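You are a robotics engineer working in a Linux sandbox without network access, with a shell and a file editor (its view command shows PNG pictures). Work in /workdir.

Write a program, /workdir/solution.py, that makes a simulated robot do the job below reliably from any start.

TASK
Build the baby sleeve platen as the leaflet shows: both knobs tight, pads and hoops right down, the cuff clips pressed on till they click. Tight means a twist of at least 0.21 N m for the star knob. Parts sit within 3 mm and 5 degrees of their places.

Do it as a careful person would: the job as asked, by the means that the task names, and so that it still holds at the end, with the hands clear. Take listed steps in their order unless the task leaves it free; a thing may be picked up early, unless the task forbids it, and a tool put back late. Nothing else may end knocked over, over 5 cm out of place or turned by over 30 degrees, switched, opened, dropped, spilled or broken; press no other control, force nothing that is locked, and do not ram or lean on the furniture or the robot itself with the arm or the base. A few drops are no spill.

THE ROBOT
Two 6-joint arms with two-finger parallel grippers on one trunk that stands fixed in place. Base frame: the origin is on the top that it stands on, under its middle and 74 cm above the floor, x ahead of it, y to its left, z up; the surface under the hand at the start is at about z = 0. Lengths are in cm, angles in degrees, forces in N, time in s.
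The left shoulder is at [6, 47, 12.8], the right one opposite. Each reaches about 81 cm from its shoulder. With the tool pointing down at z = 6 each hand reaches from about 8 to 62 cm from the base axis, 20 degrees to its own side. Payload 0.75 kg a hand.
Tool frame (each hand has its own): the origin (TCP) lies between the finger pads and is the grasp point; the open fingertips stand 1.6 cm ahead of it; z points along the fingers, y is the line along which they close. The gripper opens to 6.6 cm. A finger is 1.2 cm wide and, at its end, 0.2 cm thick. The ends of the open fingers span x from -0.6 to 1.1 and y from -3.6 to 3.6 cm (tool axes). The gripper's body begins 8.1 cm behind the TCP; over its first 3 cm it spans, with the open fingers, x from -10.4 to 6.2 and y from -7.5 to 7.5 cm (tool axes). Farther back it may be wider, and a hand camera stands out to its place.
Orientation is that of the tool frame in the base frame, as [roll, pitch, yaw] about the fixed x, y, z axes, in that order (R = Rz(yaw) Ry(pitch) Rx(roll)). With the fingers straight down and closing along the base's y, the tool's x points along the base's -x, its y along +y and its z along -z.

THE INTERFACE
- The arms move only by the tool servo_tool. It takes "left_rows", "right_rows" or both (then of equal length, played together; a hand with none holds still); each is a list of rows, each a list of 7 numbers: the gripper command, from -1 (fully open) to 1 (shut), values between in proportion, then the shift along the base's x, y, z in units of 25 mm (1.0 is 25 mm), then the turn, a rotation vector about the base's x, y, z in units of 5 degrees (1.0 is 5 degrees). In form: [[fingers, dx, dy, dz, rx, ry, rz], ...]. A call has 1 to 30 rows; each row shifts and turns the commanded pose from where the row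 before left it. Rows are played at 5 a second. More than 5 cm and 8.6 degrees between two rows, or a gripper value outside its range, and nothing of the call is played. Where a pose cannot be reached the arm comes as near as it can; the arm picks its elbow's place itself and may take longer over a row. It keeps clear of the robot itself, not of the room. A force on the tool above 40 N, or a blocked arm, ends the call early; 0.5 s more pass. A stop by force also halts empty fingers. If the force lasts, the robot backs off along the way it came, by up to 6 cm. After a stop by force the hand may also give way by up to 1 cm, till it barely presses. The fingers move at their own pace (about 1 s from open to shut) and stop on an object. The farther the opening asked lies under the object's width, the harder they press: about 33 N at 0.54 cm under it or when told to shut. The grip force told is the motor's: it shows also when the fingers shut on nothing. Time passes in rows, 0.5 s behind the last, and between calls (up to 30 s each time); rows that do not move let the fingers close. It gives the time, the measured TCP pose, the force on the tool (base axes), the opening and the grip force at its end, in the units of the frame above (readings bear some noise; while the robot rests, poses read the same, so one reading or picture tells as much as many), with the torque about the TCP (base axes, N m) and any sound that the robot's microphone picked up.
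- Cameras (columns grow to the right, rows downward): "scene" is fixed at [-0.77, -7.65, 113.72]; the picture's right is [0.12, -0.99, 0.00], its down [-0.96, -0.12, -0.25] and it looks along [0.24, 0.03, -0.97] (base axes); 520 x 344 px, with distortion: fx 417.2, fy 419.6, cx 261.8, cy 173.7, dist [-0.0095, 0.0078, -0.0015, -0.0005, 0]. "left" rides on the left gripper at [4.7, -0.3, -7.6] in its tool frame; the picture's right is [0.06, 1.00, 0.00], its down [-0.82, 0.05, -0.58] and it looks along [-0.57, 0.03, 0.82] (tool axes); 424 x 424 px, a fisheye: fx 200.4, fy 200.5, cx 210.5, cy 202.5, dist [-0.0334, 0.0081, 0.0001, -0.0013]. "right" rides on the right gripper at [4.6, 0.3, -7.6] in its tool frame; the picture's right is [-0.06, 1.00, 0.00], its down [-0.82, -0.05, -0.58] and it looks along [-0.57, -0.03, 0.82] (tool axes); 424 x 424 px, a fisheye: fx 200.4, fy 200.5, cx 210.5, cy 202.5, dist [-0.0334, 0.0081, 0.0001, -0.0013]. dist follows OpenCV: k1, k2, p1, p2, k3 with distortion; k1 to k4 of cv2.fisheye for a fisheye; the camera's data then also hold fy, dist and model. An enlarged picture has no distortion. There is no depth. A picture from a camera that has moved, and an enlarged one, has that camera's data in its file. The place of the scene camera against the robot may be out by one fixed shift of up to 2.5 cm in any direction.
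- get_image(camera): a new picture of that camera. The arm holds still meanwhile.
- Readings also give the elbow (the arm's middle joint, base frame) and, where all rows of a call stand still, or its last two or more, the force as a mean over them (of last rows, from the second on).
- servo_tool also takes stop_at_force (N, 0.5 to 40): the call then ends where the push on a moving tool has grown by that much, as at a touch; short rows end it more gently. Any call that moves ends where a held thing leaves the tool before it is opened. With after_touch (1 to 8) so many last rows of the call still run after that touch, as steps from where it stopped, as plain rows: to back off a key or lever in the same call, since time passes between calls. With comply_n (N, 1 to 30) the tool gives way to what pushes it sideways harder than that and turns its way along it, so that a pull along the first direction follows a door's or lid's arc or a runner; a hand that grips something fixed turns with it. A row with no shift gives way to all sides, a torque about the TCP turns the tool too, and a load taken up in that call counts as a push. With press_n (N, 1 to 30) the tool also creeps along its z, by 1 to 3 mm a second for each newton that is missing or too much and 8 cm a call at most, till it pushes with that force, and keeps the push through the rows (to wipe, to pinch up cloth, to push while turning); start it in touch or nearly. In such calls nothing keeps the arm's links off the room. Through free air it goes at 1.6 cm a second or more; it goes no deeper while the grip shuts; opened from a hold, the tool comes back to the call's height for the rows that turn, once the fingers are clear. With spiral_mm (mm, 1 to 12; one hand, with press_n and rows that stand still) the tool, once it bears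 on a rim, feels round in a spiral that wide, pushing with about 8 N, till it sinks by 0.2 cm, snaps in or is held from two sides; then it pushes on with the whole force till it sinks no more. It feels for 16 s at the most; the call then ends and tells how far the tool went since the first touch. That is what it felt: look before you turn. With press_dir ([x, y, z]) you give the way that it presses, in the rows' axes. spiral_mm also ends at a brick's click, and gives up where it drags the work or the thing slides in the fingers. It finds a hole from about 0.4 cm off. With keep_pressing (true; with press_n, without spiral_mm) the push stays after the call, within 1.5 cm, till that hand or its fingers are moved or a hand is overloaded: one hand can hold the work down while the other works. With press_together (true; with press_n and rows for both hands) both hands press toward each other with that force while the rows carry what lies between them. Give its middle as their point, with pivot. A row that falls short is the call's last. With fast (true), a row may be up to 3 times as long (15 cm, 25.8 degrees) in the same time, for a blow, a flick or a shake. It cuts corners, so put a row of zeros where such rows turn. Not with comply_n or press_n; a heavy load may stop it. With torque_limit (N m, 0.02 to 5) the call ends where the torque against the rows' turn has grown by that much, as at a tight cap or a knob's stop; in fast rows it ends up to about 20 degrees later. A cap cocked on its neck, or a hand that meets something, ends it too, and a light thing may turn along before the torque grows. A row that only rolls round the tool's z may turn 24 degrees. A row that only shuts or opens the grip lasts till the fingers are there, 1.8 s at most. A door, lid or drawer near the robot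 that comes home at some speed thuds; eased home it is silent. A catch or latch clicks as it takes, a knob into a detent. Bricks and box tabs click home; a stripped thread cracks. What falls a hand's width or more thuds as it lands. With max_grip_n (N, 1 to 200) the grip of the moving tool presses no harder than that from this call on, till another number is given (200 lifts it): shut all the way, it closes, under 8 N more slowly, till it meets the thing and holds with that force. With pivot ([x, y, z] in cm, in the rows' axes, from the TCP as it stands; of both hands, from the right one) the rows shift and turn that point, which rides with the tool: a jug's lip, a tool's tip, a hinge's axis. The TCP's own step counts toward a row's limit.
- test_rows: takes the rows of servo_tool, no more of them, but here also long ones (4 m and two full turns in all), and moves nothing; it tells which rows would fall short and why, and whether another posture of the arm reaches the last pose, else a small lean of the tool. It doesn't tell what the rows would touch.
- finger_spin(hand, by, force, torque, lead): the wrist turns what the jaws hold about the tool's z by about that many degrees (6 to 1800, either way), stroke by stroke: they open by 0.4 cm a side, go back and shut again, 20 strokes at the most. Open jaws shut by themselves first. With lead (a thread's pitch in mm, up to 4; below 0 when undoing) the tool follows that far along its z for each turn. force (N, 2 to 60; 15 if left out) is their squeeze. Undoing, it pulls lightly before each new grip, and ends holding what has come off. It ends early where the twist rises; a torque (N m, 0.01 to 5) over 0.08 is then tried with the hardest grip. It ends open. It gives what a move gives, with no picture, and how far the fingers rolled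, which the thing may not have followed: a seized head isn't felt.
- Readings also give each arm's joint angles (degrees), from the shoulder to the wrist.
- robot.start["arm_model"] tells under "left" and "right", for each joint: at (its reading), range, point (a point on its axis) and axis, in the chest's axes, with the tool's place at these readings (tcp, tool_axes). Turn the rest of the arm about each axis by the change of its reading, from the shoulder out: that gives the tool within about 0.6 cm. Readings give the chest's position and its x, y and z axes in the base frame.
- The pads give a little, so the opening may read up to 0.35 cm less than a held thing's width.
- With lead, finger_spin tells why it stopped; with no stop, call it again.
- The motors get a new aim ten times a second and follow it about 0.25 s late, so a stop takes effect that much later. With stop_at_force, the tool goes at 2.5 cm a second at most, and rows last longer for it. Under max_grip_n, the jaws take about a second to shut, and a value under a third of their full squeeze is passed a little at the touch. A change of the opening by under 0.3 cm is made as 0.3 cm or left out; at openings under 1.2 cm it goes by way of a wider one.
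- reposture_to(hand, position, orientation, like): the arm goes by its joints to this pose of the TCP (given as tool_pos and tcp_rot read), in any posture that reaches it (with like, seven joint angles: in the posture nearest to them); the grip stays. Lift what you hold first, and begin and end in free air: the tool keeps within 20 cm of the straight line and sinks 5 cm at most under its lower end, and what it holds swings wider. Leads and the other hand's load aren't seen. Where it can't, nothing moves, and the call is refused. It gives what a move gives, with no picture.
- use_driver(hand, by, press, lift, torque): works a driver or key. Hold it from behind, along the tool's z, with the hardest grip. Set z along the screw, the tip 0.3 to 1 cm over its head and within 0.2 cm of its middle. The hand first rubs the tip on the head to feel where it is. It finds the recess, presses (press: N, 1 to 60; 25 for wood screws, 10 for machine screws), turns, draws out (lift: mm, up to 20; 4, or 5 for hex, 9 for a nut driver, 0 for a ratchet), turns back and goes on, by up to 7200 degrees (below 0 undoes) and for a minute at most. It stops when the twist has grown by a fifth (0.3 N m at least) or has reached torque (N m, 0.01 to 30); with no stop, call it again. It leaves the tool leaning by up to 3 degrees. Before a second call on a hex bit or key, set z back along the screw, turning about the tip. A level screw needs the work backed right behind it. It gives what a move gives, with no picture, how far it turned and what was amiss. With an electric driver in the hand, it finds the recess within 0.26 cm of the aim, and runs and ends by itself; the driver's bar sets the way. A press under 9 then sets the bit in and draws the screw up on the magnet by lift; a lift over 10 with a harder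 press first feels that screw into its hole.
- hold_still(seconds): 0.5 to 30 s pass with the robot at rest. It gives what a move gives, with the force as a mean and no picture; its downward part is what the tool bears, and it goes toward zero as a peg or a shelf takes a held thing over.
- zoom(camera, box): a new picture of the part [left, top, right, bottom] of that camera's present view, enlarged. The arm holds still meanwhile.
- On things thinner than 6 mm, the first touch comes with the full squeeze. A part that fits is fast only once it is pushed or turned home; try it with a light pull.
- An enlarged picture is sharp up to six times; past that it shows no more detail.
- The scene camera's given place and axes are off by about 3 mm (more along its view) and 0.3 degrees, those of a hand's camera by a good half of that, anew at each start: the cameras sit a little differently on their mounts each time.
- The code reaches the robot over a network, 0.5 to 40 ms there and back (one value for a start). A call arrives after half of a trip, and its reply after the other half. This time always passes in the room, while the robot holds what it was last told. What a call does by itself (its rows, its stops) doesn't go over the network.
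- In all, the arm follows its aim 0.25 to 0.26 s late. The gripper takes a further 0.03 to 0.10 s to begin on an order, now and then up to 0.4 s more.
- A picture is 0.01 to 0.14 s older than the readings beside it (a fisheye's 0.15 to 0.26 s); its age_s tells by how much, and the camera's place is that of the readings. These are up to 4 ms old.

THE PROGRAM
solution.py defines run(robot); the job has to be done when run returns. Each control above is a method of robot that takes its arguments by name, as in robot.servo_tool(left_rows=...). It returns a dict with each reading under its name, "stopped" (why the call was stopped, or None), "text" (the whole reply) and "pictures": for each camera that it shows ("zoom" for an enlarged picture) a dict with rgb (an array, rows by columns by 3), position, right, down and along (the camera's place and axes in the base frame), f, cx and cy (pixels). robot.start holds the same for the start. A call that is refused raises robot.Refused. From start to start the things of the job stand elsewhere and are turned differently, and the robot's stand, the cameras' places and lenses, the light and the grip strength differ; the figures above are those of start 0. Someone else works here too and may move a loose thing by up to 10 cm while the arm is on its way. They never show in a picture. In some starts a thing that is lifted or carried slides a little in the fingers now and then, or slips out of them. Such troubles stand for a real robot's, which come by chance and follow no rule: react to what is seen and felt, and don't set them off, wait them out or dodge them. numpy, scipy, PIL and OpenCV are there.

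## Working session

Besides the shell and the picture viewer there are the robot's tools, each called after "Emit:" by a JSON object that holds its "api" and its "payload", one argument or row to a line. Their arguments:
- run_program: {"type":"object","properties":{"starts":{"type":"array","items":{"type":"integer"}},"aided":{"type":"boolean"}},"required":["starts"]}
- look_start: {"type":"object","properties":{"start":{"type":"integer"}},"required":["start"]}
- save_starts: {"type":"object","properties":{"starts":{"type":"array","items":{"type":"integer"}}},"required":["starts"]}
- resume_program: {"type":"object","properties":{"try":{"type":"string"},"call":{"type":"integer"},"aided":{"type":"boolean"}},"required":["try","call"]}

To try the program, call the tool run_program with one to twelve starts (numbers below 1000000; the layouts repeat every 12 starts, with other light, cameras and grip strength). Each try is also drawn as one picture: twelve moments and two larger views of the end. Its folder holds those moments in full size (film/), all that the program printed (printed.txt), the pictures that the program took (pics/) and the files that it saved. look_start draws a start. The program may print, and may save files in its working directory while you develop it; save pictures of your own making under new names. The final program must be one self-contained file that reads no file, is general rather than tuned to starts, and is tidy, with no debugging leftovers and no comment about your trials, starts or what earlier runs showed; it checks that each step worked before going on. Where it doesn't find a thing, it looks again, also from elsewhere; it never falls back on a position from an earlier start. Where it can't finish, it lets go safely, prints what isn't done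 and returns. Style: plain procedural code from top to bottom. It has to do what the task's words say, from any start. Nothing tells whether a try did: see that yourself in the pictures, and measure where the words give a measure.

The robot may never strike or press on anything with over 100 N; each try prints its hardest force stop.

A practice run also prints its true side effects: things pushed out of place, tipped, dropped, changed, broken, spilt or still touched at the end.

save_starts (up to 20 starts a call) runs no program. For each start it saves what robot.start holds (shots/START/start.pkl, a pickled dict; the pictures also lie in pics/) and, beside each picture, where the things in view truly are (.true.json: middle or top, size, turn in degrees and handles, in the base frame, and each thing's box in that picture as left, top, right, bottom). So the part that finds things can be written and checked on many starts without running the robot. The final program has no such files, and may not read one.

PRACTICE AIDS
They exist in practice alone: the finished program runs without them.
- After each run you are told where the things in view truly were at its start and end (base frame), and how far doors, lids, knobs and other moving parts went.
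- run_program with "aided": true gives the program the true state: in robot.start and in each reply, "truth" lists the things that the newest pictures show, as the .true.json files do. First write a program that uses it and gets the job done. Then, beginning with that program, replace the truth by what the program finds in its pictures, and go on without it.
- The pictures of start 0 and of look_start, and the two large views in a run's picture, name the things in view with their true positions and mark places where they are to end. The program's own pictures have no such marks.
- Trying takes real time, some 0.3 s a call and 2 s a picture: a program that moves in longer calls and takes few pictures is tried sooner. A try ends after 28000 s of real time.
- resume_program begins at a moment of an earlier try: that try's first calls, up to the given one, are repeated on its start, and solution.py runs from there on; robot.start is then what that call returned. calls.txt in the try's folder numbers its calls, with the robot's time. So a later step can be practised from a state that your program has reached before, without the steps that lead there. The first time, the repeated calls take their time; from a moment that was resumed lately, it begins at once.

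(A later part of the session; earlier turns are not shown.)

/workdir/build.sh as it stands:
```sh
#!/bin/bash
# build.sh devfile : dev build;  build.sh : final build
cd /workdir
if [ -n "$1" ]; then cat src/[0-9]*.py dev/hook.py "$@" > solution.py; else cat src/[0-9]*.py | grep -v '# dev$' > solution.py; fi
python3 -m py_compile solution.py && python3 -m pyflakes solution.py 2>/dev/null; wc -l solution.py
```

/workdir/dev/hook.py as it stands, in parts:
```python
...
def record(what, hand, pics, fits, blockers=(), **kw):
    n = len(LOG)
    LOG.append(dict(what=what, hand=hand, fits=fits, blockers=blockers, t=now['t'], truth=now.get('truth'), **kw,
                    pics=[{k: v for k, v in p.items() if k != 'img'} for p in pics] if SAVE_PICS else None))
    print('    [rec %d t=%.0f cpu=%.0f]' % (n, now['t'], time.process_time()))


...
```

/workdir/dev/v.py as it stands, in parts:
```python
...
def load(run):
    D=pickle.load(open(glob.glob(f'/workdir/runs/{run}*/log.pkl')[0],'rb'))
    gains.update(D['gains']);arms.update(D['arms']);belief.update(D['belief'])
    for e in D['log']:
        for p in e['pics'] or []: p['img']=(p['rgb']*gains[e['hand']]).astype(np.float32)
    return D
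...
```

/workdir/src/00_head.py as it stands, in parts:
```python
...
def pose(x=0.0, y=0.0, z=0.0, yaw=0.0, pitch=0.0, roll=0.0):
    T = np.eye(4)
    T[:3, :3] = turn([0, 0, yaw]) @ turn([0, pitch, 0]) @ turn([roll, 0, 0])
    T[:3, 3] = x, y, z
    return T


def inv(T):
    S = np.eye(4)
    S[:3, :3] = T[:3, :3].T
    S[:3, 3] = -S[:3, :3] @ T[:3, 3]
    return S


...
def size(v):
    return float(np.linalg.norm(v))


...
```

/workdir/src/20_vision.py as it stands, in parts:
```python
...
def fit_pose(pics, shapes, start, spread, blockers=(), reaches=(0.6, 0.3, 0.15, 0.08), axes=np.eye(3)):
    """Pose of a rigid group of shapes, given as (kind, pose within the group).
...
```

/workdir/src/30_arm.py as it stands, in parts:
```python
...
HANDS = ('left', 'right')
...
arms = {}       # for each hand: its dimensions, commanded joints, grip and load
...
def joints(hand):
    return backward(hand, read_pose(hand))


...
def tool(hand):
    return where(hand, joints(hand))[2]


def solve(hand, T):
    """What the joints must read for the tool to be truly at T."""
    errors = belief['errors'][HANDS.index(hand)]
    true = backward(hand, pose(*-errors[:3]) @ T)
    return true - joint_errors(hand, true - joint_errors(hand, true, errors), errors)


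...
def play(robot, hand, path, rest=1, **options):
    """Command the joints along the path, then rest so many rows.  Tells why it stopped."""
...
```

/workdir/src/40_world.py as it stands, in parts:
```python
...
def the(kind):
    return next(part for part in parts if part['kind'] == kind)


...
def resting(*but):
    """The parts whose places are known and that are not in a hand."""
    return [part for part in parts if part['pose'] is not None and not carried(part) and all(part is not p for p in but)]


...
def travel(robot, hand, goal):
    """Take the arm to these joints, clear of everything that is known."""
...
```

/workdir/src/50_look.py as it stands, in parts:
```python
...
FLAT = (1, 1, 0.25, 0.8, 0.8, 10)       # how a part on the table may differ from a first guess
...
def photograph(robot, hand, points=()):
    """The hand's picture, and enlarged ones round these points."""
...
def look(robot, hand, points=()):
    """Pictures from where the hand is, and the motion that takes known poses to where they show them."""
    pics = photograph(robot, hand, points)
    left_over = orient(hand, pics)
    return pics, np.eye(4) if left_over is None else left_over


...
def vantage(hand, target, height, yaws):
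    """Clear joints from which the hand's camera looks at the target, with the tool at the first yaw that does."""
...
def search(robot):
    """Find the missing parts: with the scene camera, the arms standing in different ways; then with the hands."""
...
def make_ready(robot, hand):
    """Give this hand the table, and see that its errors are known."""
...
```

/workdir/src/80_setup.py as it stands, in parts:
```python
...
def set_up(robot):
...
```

```bash
cd /workdir; grep -v -e 'find ' -e travel runs/019_start5/printed.txt | sed -n '/PLAN riser/,$p' | awk '/\[rec/{printf " %s", $2; next}{printf "\n%s", $0}' | cut -c1-150 | head -135
```

```text
PLAN riser right True [  2.4  -0.    2.6   0.  180.    0. ] [0.25 4.5  1.  ]
  fingers right [0.03 0.07 0.04] 0.99 155
  orient right [ 0.06  0.77  0.32  1.46  0.76 -0.8 ] 0.89 875 sd [0.01 0.01 0.02 0.08 0.08 0.03] 12
  orient right [-0.07 -0.03  0.03 -0.18  0.76  0.01] 0.89 825 sd [0.01 0.01 0.02 0.07 0.09 0.04] 13
  orient right [-0.08 -0.01 -0.05  0.3   0.17 -0.29] 0.82 787 sd [0.01 0.01 0.01 0.05 0.06 0.04] 14
  orient right [ 0.13 -0.09 -0.07 -0.24 -0.12  0.45] 0.87 1100 sd [0.01 0.01 0.02 0.04 0.09 0.02] 15
  orient right [-0.09 -0.04 -0.15  0.35  0.62  0.11] 0.91 678 sd [0.01 0.01 0.01 0.1  0.05 0.03] 16
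  measure riser [-0.02 -0.07 -0.19 -0.56  0.1   0.19] 0.97 232 17
  orient right [ 0.   -0.04 -0.03  0.1   0.13  0.35] 0.83 458 sd [0.01 0.02 0.02 0.08 0.07 0.04] 18
  measure riser [ 0.    0.01 -0.05 -0.06 -0.    0.05] 0.97 197 19
  at grasp [-0.01  0.07  0.04  0.21 -0.28 -0.17]
  width 2.78 32.8
  load riser [-0.01 -0.02 -0.02 -0.16  0.08  0.25] 0.99 268 [0.   0.01 0.01 0.11 0.62 0.04] 20
  grip vs hold [-0.08 -0.01  0.03  0.09 -0.16  0.08]
  orient right [-0.03  0.04  0.06  0.14  0.05 -0.01] 0.94 390 sd [0.01 0.02 0.01 0.06 0.08 0.04] 21
  load riser [ 0.01  0.   -0.01 -0.18  0.15 -0.01] 0.99 250 [0.   0.01 0.01 0.15 0.97 0.05] 22 23
  support [ 0.03 -0.05  0.03  0.05  0.01  0.14] 0.95 104 [0.05 0.04 0.07 0.28 0.22 0.24]
  state [[-0.05, 0.11, 8.85], [-0.05, 0.06, 8.82]] [ 0.2 -0.2  0.4] [-2.2, -4.0, -3.5]
  orient right [-0.04 -0.03 -0.07  0.05  0.15 -0.08] 0.91 367 sd [0.01 0.01 0.01 0.07 0.07 0.04] 24
  load riser [-0.01 -0.    0.    0.04 -0.15 -0.  ] 1.0 279 [0.   0.01 0.01 0.1  0.63 0.04] 25 26
  support [-0.02 -0.03 -0.01  0.03 -0.1   0.03] 0.9 89 [0.08 0.05 0.1  0.29 0.24 0.27]
  state [[-0.08, 0.01, 6.76], [-0.08, 0.04, 6.78]] [-0.7  0.2 -0.3] [1.1, 0.7, -2.0]
  orient right [ 0.03 -0.02  0.01  0.1   0.17  0.12] 0.91 341 sd [0.01 0.01 0.01 0.07 0.07 0.04] 27
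  load riser [-0.    0.   -0.    0.03  0.07  0.02] 1.0 274 [0.   0.01 0.01 0.11 0.63 0.04] 28 29
  support [-0.01 -0.06 -0.    0.   -0.05 -0.01] 0.95 90 [0.08 0.05 0.1  0.29 0.23 0.29]
  state [[-0.08, 0.05, 5.72], [-0.08, 0.03, 5.74]] [-0.   0.1  0.2] [1.6, 2.3, -3.0]
    lower 4.92 [-0.02 -0.07  0.04  0.11 -0.08 -0.03] [1.0, 1.1, -1.8] None
    lower 4.06 [-0.02 -0.06  0.44  0.3  -0.18 -0.06] [0.5, 1.7, -1.2] None
    lower 3.21 [ 0.02 -0.04  0.73  0.6  -0.39 -0.01] [-0.6, 0.6, -1.1] None
    lower 2.36 [ 0.03 -0.04  0.7   0.49 -0.29 -0.05] [0.5, -0.3, -0.9] None
    lower 1.51 [ 0.03 -0.05  0.78  0.58 -0.4   0.  ] [-0.1, 0.4, -1.4] None
    lower 0.65 [ 0.02 -0.06  0.64  0.47 -0.31 -0.04] [0.6, 0.5, -0.1] None
    lower -0.2 [ 0.04 -0.06  0.66  0.45 -0.32 -0.08] [0.3, 0.5, -1.6] None
  orient right [-0.02  0.03  0.14  0.32  0.03  0.2 ] 0.87 239 sd [0.01 0.01 0.01 0.15 0.06 0.06] 30
  load riser [-0.1  -0.    0.02  0.08  0.31 -0.  ] 0.92 278 [0.   0.02 0.01 0.13 0.64 0.04] 31 32
  support [ 0.02  0.01  0.03  0.19 -0.06 -0.06] 0.89 251 [0.   0.01 0.01 0.07 0.07 0.07]
  state [[0.1, -0.0, 0.48], [0.1, -0.01, 0.57]] [0.3 0.8 0.1] [0.3, 0.5, -1.6]
  plan riser False [4.1] 0
PLAN riser left True [  1.6   0.    2.6 180.    0.    0. ] [ 0.25 -4.5   1.  ]
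  orient left [-0.02  0.19  0.    0.18  0.19 -0.22] 0.79 510 sd [0.01 0.01 0.01 0.09 0.04 0.04] 33
  measure riser [ 0.01  0.01  0.03 -0.1  -0.04 -0.08] 0.9 234 34
  orient left [-0.01  0.09 -0.03  0.19  0.13 -0.01] 0.83 391 sd [0.01 0.01 0.01 0.08 0.04 0.04] 35
  measure riser [-0.01  0.01  0.01  0.21  0.02  0.02] 0.92 225 36
  at grasp [-0.06 -0.02 -0.02 -0.29 -0.02  0.05]
  width 2.78 33.2
  load riser [-0.04  0.    0.09 -0.11 -0.1  -0.11] 0.97 274 [0.   0.01 0.01 0.15 0.63 0.03] 37
  grip vs hold [-0.08  0.01  0.05 -0.18 -0.39 -0.06]
  orient left [-0.11 -0.15  0.14 -0.19  0.12  0.08] 0.84 297 sd [0.03 0.02 0.06 0.19 0.15 0.11] 38
  load riser [-0.01  0.   -0.    0.06 -0.03  0.01] 0.96 316 [0.   0.01 0.01 0.1  0.67 0.04] 39 40
  support [ 0.02 -0.02  0.06 -0.13 -0.08  0.03] 0.82 89 [0.04 0.04 0.06 0.2  0.28 0.27]
  state [[0.09, 0.13, 8.56], [0.09, 0.16, 8.69]] [ 0.2  1.2 -0.3] [-1.2, 3.5, -1.6]
  orient left [-0.09  0.17 -0.1   0.63  0.39  0.2 ] 0.81 264 sd [0.03 0.02 0.06 0.2  0.17 0.12] 41
  load riser [-0.   -0.    0.   -0.06  0.05  0.01] 0.95 316 [0.   0.01 0.01 0.11 0.65 0.04] 42 43
  support [ 0.02  0.04  0.05  0.17 -0.04 -0.1 ] 0.74 82 [0.03 0.03 0.05 0.19 0.28 0.27]
  state [[0.0, -0.03, 6.79], [0.0, -0.08, 6.78]] [-0.3 -0.1  0.5] [0.6, -2.6, -2.5]
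  orient left [ 0.05 -0.2   0.07 -0.17 -0.07  0.26] 0.83 255 sd [0.02 0.02 0.04 0.17 0.14 0.1 ] 44
  load riser [ 0.   -0.   -0.   -0.15 -0.07  0.02] 0.95 258 [0.   0.01 0.01 0.12 0.66 0.04] 45 46
  support [-0.02 -0.03  0.05 -0.01 -0.05  0.15] 0.84 92 [0.03 0.03 0.04 0.17 0.27 0.24]
  state [[0.28, 0.12, 5.87], [0.28, 0.13, 5.8]] [ 0.2 -0.7 -0.1] [0.1, -0.8, -2.1]
  orient left [-0.03 -0.09  0.08  0.04  0.14  0.18] 0.81 259 sd [0.03 0.02 0.05 0.2  0.16 0.12] 47
  load riser [-0.    0.    0.    0.21  0.09 -0.02] 0.96 320 [0.   0.01 0.01 0.11 0.66 0.04] 48 49
  support [-0.06 -0.    0.11  0.07 -0.06  0.05] 0.83 91 [0.03 0.03 0.04 0.17 0.27 0.26]
  state [[-0.13, -0.0, 5.77], [-0.13, 0.01, 5.79]] [-0.2  0.2 -0.2] [-0.5, 0.6, -1.5]
  orient left [-0.06 -0.16  0.01 -0.3  -0.12  0.15] 0.81 252 sd [0.02 0.02 0.05 0.19 0.16 0.12] 50
  load riser [-0.   -0.   -0.   -0.05 -0.   -0.  ] 0.96 322 [0.   0.01 0.01 0.11 0.65 0.04] 51 52
  support [-0.04 -0.06  0.07 -0.18 -0.1   0.24] 0.8 89 [0.03 0.03 0.03 0.17 0.27 0.27]
  state [[0.05, 0.01, 5.8], [0.05, 0.05, 5.77]] [ 0.1 -0.2 -0.4] [-0.2, -0.5, -1.9]
    lower 4.92 [-0.04  0.06 -0.03 -0.44 -0.09  0.06] [0.7, -2.1, -0.4] None
    lower 4.06 [-0.17  0.08 -0.08 -0.25  0.04  0.04] [0.7, -1.1, -0.9] None
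    lower 3.21 [-0.1   0.06  0.02 -0.15  0.06  0.12] [-0.1, -1.2, -1.2] None
    lower 2.36 [-0.11  0.05  0.17 -0.34  0.05  0.09] [0.7, -2.3, -0.8] None
    lower 1.51 [-0.1   0.04  0.07 -0.14  0.08  0.16] [0.1, -1.5, -1.0] None
    lower 0.65 [-0.09  0.07  0.15 -0.33  0.07  0.13] [-0.3, -2.3, -0.6] None
    lower -0.2 [-0.1   0.06  0.22 -0.33  0.08  0.2 ] [0.3, -2.5, 1.4] None
  orient left [-0.02 -0.05 -0.08  0.14  0.13  0.31] 0.8 193 sd [0.01 0.01 0.01 0.1  0.08 0.06] 53
  load riser [ 0.    0.   -0.   -0.08 -0.05 -0.03] 0.92 318 [0.   0.01 0.01 0.1  0.62 0.03] 54 55
  support [-0.    0.01 -0.    0.01 -0.06  0.02] 0.89 288 [0.   0.01 0.01 0.05 0.07 0.04]
  state [[-0.06, -0.03, 0.06], [-0.06, -0.08, 0.04]] [-0.4 -0.2  0.4] [0.3, -2.5, 1.4]
  plan bed False [3.6 3.8 4.5 5.7] 1
PLAN bed left True [ -0.6  -0.    2.2   0.  180.    0. ] [-3.35 -4.5   4.  ]
  orient left [ 0.    0.12 -0.02 -1.14 -1.06  0.06] 0.77 453 sd [0.01 0.02 0.02 0.16 0.15 0.04] 56
  measure bed [-0.01 -0.02  0.   -0.17 -0.6   0.03] 0.9 556 57
  orient left [ 0.01  0.06  0.01 -0.55 -0.24 -0.16] 0.89 315 sd [0.02 0.03 0.02 0.16 0.22 0.04] 58
  measure bed [ 0.03  0.05 -0.02 -0.43 -0.44  0.03] 0.91 460 59
  at grasp [-0.03  0.03 -0.05 -0.06 -0.17 -0.3 ]
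  width 3.97 32.8
  load bed [-0.08  0.02  0.09  0.1  -0.06  0.12] 0.88 665 [0.01 0.01 0.01 0.07 0.09 0.02] 60
  grip vs hold [-0.07  0.01  0.04 -0.08 -0.02 -0.18]
  orient left [-0.18  0.05  0.05  0.93  0.04  0.51] 0.97 287 sd [0.04 0.03 0.07 0.23 0.15 0.18] 61
  load bed [ 0.01  0.01 -0.01 -0.05  0.01  0.02] 0.91 566 [0.   0.01 0.01 0.05 0.12 0.02] 62 63
  support [ 0.05  0.07  0.02 -0.02 -0.02 -0.01] 1.0 47 [0.1  0.1  0.06 0.26 0.28 0.59]
  state [[0.17, -0.11, 4.79], [0.18, -0.21, 5.19]] [-1.3  3.6  1. ] [-1.3, 1.9, -4.6]
  orient left [-0.1   0.01  0.16  0.71  0.    0.42] 0.95 257 sd [0.04 0.03 0.07 0.22 0.15 0.18] 64
  load bed [ 0.   -0.   -0.01 -0.07  0.04  0.  ] 0.91 680 [0.   0.01 0.01 0.04 0.11 0.02] 65 66
  support [ 0.03  0.03  0.05 -0.09 -0.07  0.33] 1.0 48 [0.1  0.09 0.06 0.25 0.28 0.57]
  state [[0.09, -0.21, 3.89], [0.09, -0.14, 3.84]] [-0.1 -0.4 -0.7] [0.6, -0.7, -3.8]
  orient left [ 0.04  0.06  0.03  0.15 -0.02 -0.21] 0.96 251 sd [0.05 0.03 0.07 0.22 0.14 0.21] 67
  load bed [ 0.24  0.   -0.01  0.28 -0.43  0.08] 0.71 535 [0.01 0.01 0.01 0.04 0.14 0.02] 68 69
  support [ 0.03  0.1   0.05 -0.08 -0.06 -0.4 ] 1.0 53 [0.1  0.08 0.06 0.25 0.27 0.49]
  state [[-0.28, 0.12, 2.73], [-0.28, 0.12, 2.62]] [-0.1 -1.  -0.1] [-0.1, -1.9, -5.0]
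  orient left [ 0.03 -0.    0.13 -0.35  0.19 -0.35] 0.97 260 sd [0.04 0.03 0.08 0.21 0.15 0.19] 70
  load bed [ 0.   -0.    0.   -0.08 -0.03 -0.01] 0.75 560 [0.   0.01 0.01 0.04 0.13 0.02] 71 72
  support [-0.05 -0.    0.13 -0.25 -0.13  0.03] 1.0 51 [0.1  0.1  0.06 0.26 0.27 0.58]
  state [[-0.03, 0.08, 2.88], [-0.03, 0.1, 2.87]] [ 0.  -0.1 -0.2] [-0.9, 0.1, -2.9]
  orient left [-0.04  0.1   0.1   0.28 -0.02 -0.08] 0.97 255 sd [0.04 0.04 0.07 0.23 0.14 0.22] 73
  load bed [-0.01 -0.    0.   -0.02  0.   -0.02] 0.76 562 [0.   0.01 0.01 0.04 0.14 0.02] 74 75
  support [-0.01  0.03  0.1  -0.18 -0.1   0.04] 1.0 52 [0.1  0.08 0.06 0.25 0.27 0.51]
  state [[0.04, -0.01, 2.67], [0.04, -0.04, 2.72]] [-0.1  0.5  0.3] [0.4, 1.1, -2.8]
    lower 2.03 [-0.05 -0.07  0.18 -0.04 -0.02  0.32] [0.8, -0.5, -2.0] None
    lower 1.28 [-0.04 -0.04  0.17  0.07  0.01  0.3 ] [-0.3, 0.2, -0.9] None
    lower 0.54 [-0.02 -0.06  0.3   0.08  0.02  0.37] [-0.3, 0.6, 6.6] None
    lower -0.2 [-0.02 -0.05  1.04 -0.41 -0.12  0.35] [-1.0, 3.8, 15.2] None
  orient left [-0.04  0.09 -0.15  0.01 -0.38 -0.12] 0.88 231 sd [0.03 0.03 0.05 0.19 0.13 0.22] 76
  load bed [-0.09  0.   -0.04  0.23 -7.45  0.1 ] 0.93 672 [0.   0.01 0.01 0.04 0.11 0.02] 77 78
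  support [-0.01  0.05  0.03 -0.05 -0.07 -0.27] 1.0 56 [0.1  0.06 0.06 0.25 0.27 0.4 ]
  state [[0.32, 0.04, 2.47], [0.38, -0.01, 1.57]] [ 0.3 -8.2  0.4] [-1.0, 3.8, 15.2]
  plan bed False [4.5] 0
PLAN bed right True [  -0.2   -0.     2.2   -0.  -165.    -0. ] [-3.35  4.5   4.  ]
  orient right [ 0.04  0.02  0.04  0.26 -0.03  0.3 ] 0.84 510 sd [0.01 0.02 0.02 0.15 0.19 0.04] 79
  measure bed [ 0.03  0.06  0.04 -0.09  0.15  0.2 ] 0.94 569 80
  orient right [-0.4   0.51 -0.28 -0.86  0.06 -1.02] 0.23 93 sd [0.01 0.04 0.04 0.27 0.73 0.12] 81
  measure bed [ 0.27 -0.2   0.33 -0.16  0.07 -0.77] 0.26 137 82
TROUBLE the bed is not where it was
  plan bed False [4.4] 0
PLAN bed right True [  -0.2   -0.     2.2   -0.  -165.    -0. ] [-3.35  4.5   4.  ]
  orient right [ 0.06 -0.03 -0.18 -0.32  0.48  0.  ] 0.89 501 sd [0.01 0.01 0.02 0.13 0.14 0.04] 83
  measure bed [ 0.01  0.08 -0.05 -0.48  0.55  0.13] 0.93 569 84
  orient right [ 0.03  0.18  0.15  0.71 -0.62  0.37] 0.9 359 sd [0.   0.02 0.01 0.11 0.25 0.03] 85
  measure bed [ 0.01 -0.03  0.02  0.08 -0.28  0.02] 0.95 501 86
  at grasp [ 0.01  0.06  0.01  0.17 -0.08  0.3 ]
  width 3.97 32.8
  load bed [ 0.13 -0.01 -0.1  -0.26  0.26 -0.34] 0.95 648 [0.   0.01 0.01 0.04 0.13 0.02] 87
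  grip vs hold [ 0.07 -0.   -0.11 -0.27  0.09 -0.04]
  orient right [ 0.06 -0.24 -0.17  2.17  1.04  0.66] 0.63 264 sd [0.02 0.03 0.02 0.2  0.13 0.11] 88
```

```bash
cd /workdir; python3 dev/v.py 019 s1.1 c4 29 66 69 90:0 78:01 32:0
```

```text
(no output)
```

View /workdir/m.png

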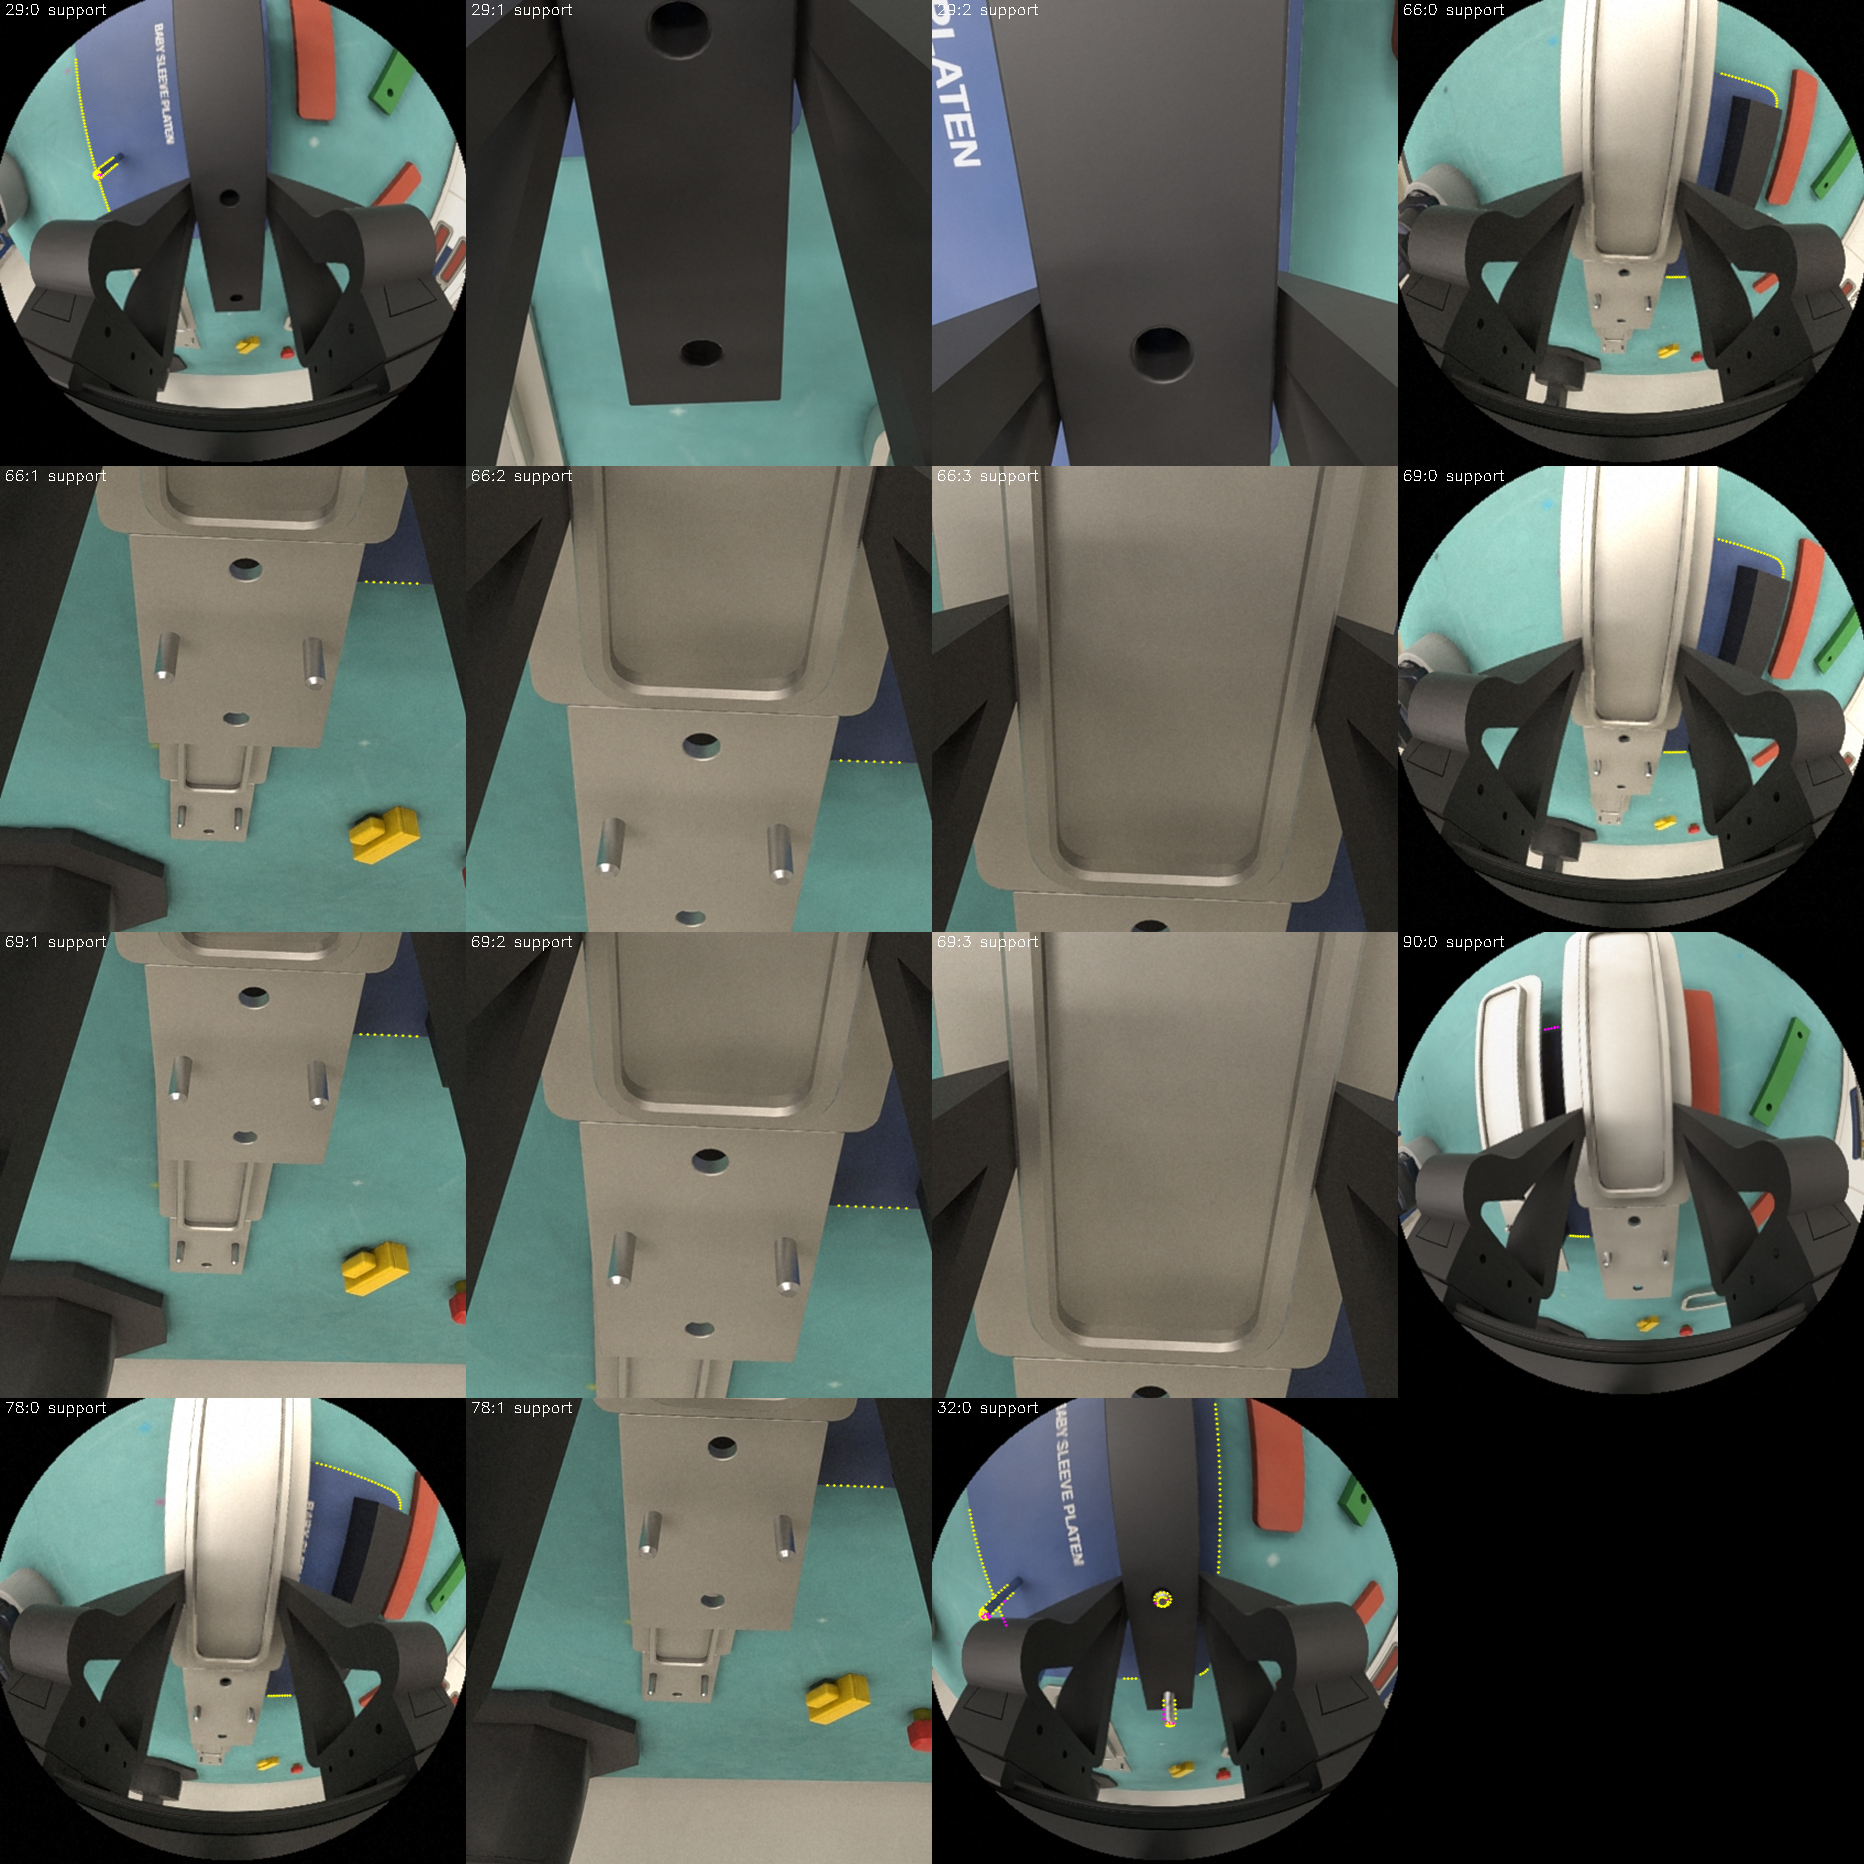

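```bash
cd /workdir
cat > dev/e12.py <<'E'
SAVE_PICS = False
def run(robot):
    set_up(robot)
    out = []
    try:
        search(robot)
        for hand in HANDS:
            make_ready(robot, hand)
            base = the('base')
            q0 = vantage(hand, base['pose'][:3, 3], 12, arms[hand]['side'] * (60 + np.array([0, 25, -25])))
            travel(robot, hand, q0)
            look(robot, hand)
            origin = pose(*tool(hand)[:2, 3])
            group = [(p['kind'], inv(origin) @ p['pose']) for p in resting() if p['kind'] != 'leaflet' and size(p['pose'][:2, 3] - origin[:2, 3]) < 28]
            pics = photograph(robot, hand)
            group = [(k, inv(origin) @ fit_pose(pics, [(k, pose())], origin @ S, FLAT)[0]) for k, S in group]
            for j in range(6):
                for d in (1.5, .5, -.3, -.3, -.5, -1.5, .3, .3, .5):
                    q = arms[hand]['aim'].copy(); q[j] += d * (1.6 if j < 3 else 1)
                    play(robot, hand, [q], rest=2)
                    pics = photograph(robot, hand)
                    seen, _, share, n = fit_pose(pics, group, origin, (1, 1, 1, 3, 3, 3), (), (.6, .3, .15, .08))
                    true = origin @ inv(seen) @ tool(hand)
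                    qt = solve(hand, true)
                    out.append((hand, j, joints(hand), qt))
                    print(hand, j, d, (joints(hand) - q0).round(2), (qt - joints(hand)).round(2), round(share, 2))
    finally:
        pickle.dump(out, open('out.pkl', 'wb'))
E
./build.sh dev/e12.py
```

```text
1580 solution.py
```

Emit:
{"api": "run_program", "payload": {
  "starts": [5]
}}

```text
start 5: the program ran to its end; ended at 219 s after 311 calls; force stops 0; side effects: none; picture: runs/020_start5/film.png
truly, at the start (base frame, cm): platen base middle [25.5, 1.7, 3.2], turned -90.0 degrees; bed riser middle [30.7, 29.5, 1.5], turned -100.0 degrees; sleeve bed middle [12.8, 26.9, 0.8], turned 57.0 degrees; bed pad middle [36.5, 8.6, 0.5], turned -89.0 degrees; small hoop middle [49.6, 29.8, 0.7], turned 84.0 degrees; bed riser middle [29.6, -20.3, 1.5], turned -96.0 degrees; sleeve bed middle [20.0, -24.3, 0.8], turned -92.0 degrees; bed pad middle [45.2, -7.7, 0.5], turned 55.0 degrees; small hoop middle [45.2, -26.1, 0.7], turned 179.0 degrees; bridge bar middle [45.6, 8.9, 0.5], turned -29.0 degrees; cuff clip middle [23.2, 50.2, 0.8], turned -135.0 degrees; star knob middle [33.2, 43.9, 1.2], turned -3.0 degrees; cuff clip middle [30.7, -34.4, 0.8], turned 153.0 degrees; star knob middle [39.1, -39.4, 1.2], turned 10.0 degrees; leaflet middle [65.8, -4.2, 13.3], turned -92.0 degrees
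truly, at the end (base frame, cm): platen base middle [25.5, 1.7, 3.2], turned -90.0 degrees; bed riser middle [30.7, 29.5, 1.5], turned -100.0 degrees; sleeve bed middle [12.8, 26.9, 0.8], turned 57.0 degrees; bed pad middle [36.5, 8.6, 0.5], turned -89.0 degrees; small hoop middle [49.6, 29.8, 0.7], turned 84.0 degrees; bed riser middle [29.6, -20.3, 1.5], turned -96.0 degrees; sleeve bed middle [20.0, -24.3, 0.8], turned -92.0 degrees; bed pad middle [45.2, -7.7, 0.5], turned 55.0 degrees; small hoop middle [45.2, -26.1, 0.7], turned 179.0 degrees; bridge bar middle [45.6, 8.9, 0.5], turned -29.0 degrees; cuff clip middle [23.2, 50.2, 0.8], turned -135.0 degrees; star knob middle [33.2, 43.9, 1.2], turned -3.0 degrees; cuff clip middle [30.7, -34.4, 0.8], turned 153.0 degrees; star knob middle [39.1, -39.4, 1.2], turned 10.0 degrees; leaflet middle [65.8, -4.2, 13.3], turned -92.0 degrees
  1.23  0.96  0.84 -0.3   0.71] [ 0.09  0.12 -0.1  -0.06 -0.08  0.07] 0.89
right 3 0.5 [ 1.15  1.17  1.06  1.12 -0.3   0.79] [ 0.03  0.21 -0.28 -0.01  0.1  -0.05] 0.9
right 3 -0.3 [ 1.16  1.17  1.08  1.12 -0.3   0.8 ] [ 0.03  0.22 -0.27  0.    0.08 -0.05] 0.88
right 3 -0.3 [ 1.15  1.28  0.98  1.13 -0.67  0.79] [ 0.05  0.08 -0.09 -0.04 -0.03 -0.  ] 0.88
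right 3 -0.5 [ 1.13  1.23  1.05  0.67 -0.64  0.75] [ 0.1   0.16 -0.19 -0.12  0.01  0.05] 0.9
right 3 -1.5 [ 1.14  1.35  0.98 -0.97 -0.26  0.73] [ 0.09  0.11 -0.16 -0.07 -0.    0.03] 0.9
right 3 0.3 [ 1.15  1.36  0.97 -0.97 -0.26  0.74] [ 0.08  0.13 -0.17 -0.07  0.04  0.01] 0.89
right 3 0.3 [ 1.17  1.28  1.08 -0.69 -0.59  0.71] [ 0.06  0.24 -0.32 -0.07  0.13  0.02] 0.89
right 3 0.5 [ 1.17  1.37  1.01 -0.23 -0.65  0.74] [ 0.07  0.16 -0.25 -0.09  0.18  0.02] 0.88
right 4 1.5 [ 1.2   1.38  0.97 -0.17  1.12  0.79] [ 0.07  0.07 -0.06 -0.13 -0.07  0.  ] 0.89
right 4 0.5 [ 1.2   1.35  1.1  -0.17  1.02  0.79] [ 0.05  0.15 -0.2  -0.11  0.04 -0.02] 0.89
right 4 -0.3 [ 1.21  1.35  1.13 -0.17  1.    0.8 ] [ 0.06  0.11 -0.12 -0.12 -0.01 -0.01] 0.89
right 4 -0.3 [ 1.16  1.37  1.12 -0.2   1.12  0.76] [ 0.1   0.13 -0.19 -0.07  0.07  0.  ] 0.89
right 4 -0.5 [ 1.18  1.36  1.14 -0.05  0.42  0.74] [ 0.05  0.15 -0.21 -0.    0.08  0.  ] 0.89
right 4 -1.5 [ 1.18  1.38  1.11 -0.17 -1.39  0.74] [ 0.05  0.16 -0.2  -0.06  0.07 -0.  ] 0.9
right 4 0.3 [ 1.16  1.42  1.11 -0.03 -1.04  0.7 ] [ 0.09  0.11 -0.17 -0.09  0.03  0.06] 0.89
right 4 0.3 [ 1.18  1.29  1.35 -0.06 -1.02  0.73] [ 0.07  0.25 -0.41 -0.06  0.22  0.03] 0.89
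right 4 0.5 [ 1.23  1.35  1.23 -0.1  -0.1   0.79] [ 0.05  0.13 -0.19 -0.06  0.06 -0.01] 0.89
right 5 1.5 [ 1.23  1.42  1.12 -0.11  0.04  2.09] [ 0.03  0.08 -0.11 -0.04 -0.04  0.01] 0.89
right 5 0.5 [ 1.24  1.4   1.16 -0.14 -0.05  2.5 ] [ 0.06  0.07 -0.07 -0.07 -0.05 -0.02] 0.87
right 5 -0.3 [ 1.24  1.4   1.17 -0.14 -0.06  2.51] [ 0.06  0.06 -0.07 -0.07 -0.04 -0.02] 0.87
right 5 -0.3 [ 1.24  1.38  1.19 -0.2  -0.16  2.41] [ 0.05  0.13 -0.19 -0.07  0.05  0.  ] 0.88
right 5 -0.5 [ 1.25  1.38  1.22 -0.2  -0.18  2.42] [ 0.03  0.16 -0.25 -0.06  0.11 -0.02] 0.88
right 5 -1.5 [ 1.25  1.43  1.15 -0.15  0.03  0.52] [ 0.03  0.09 -0.12  0.01  0.04 -0.04] 0.9
right 5 0.3 [ 1.25  1.4   1.19 -0.15  0.01  0.42] [ 0.06  0.09 -0.12 -0.08 -0.03  0.06] 0.88
right 5 0.3 [ 1.25  1.38  1.24 -0.21 -0.1   0.44] [ 0.05  0.1  -0.14 -0.07  0.02  0.05] 0.89
right 5 0.5 [ 1.25  1.39  1.24 -0.02 -0.21  0.7 ] [ 0.05  0.1  -0.14 -0.07 -0.01  0.04] 0.88
```

```bash
cd /workdir; python3 - <<'E'
import pickle,numpy as np
np.set_printoptions(suppress=True,precision=2,linewidth=200)
O=pickle.load(open('runs/020_start5/out.pkl','rb'))
for h in ('left','right'):
    for j in range(6):
        R=[(q[j],(t-q)[j]) for hh,jj,q,t in O if hh==h and jj==j]
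        R=np.array(R);print(h,j,'q',R[:,0]-R[0,0],'err',R[:,1]-R[:,1].mean())
E
```

```text
left 0 q [ 0.    1.04  1.03  0.47 -0.48 -2.97 -2.7  -2.34 -1.65] err [ 0.05  0.03  0.03  0.    0.02 -0.02 -0.05 -0.03 -0.01]
left 1 q [ 0.    0.81  0.77  0.8   0.32 -1.93 -1.97 -1.92 -1.74] err [-0.01 -0.05  0.01 -0.02  0.25 -0.03 -0.02 -0.06 -0.07]
left 2 q [ 0.    0.63  0.66  0.47 -0.51 -2.7  -2.73 -2.53 -1.83] err [-0.05  0.02 -0.01 -0.04  0.04  0.08 -0.02  0.04 -0.07]
left 3 q [ 0.    0.37  0.28 -0.17 -0.63 -2.01 -2.01 -1.66 -1.43] err [ 0.01  0.01  0.01 -0.02 -0.    0.03 -0.05  0.02  0.  ]
left 4 q [ 0.    0.4   0.39 -0.   -0.5  -1.9  -1.94 -1.37 -0.79] err [-0.01 -0.02  0.04 -0.08 -0.01  0.02  0.02  0.02  0.01]
left 5 q [ 0.    0.93  0.93  0.84  0.16 -1.26 -1.29 -1.29 -1.11] err [ 0.04  0.01  0.03 -0.03 -0.02 -0.03  0.   -0.02  0.01]
right 0 q [ 0.    0.45  0.48  0.35 -0.72 -3.24 -3.14 -2.54 -1.81] err [ 0.03 -0.03 -0.01  0.03  0.03 -0.08  0.    0.    0.02]
right 1 q [ 0.    0.68  0.68  0.74  0.71 -1.68 -1.69 -1.71 -1.59] err [-0.03  0.    0.05 -0.05  0.01  0.02 -0.    0.01 -0.01]
right 2 q [ 0.    0.65  0.68  0.46 -0.92 -3.14 -3.14 -3.15 -1.81] err [ 0.09  0.    0.11  0.13  0.07 -0.08 -0.08 -0.09 -0.14]
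right 3 q [ 0.    0.29  0.29  0.29 -0.17 -1.81 -1.81 -1.52 -1.07] err [-0.    0.05  0.06  0.01 -0.06 -0.01 -0.01 -0.01 -0.03]
right 4 q [ 0.   -0.1  -0.12  0.   -0.7  -2.52 -2.17 -2.14 -1.23] err [-0.12 -0.01 -0.07  0.01  0.03  0.01 -0.02  0.16  0.01]
right 5 q [ 0.    0.41  0.41  0.32  0.33 -1.57 -1.67 -1.65 -1.39] err [ 0.01 -0.03 -0.03 -0.   -0.03 -0.05  0.06  0.04  0.03]
```

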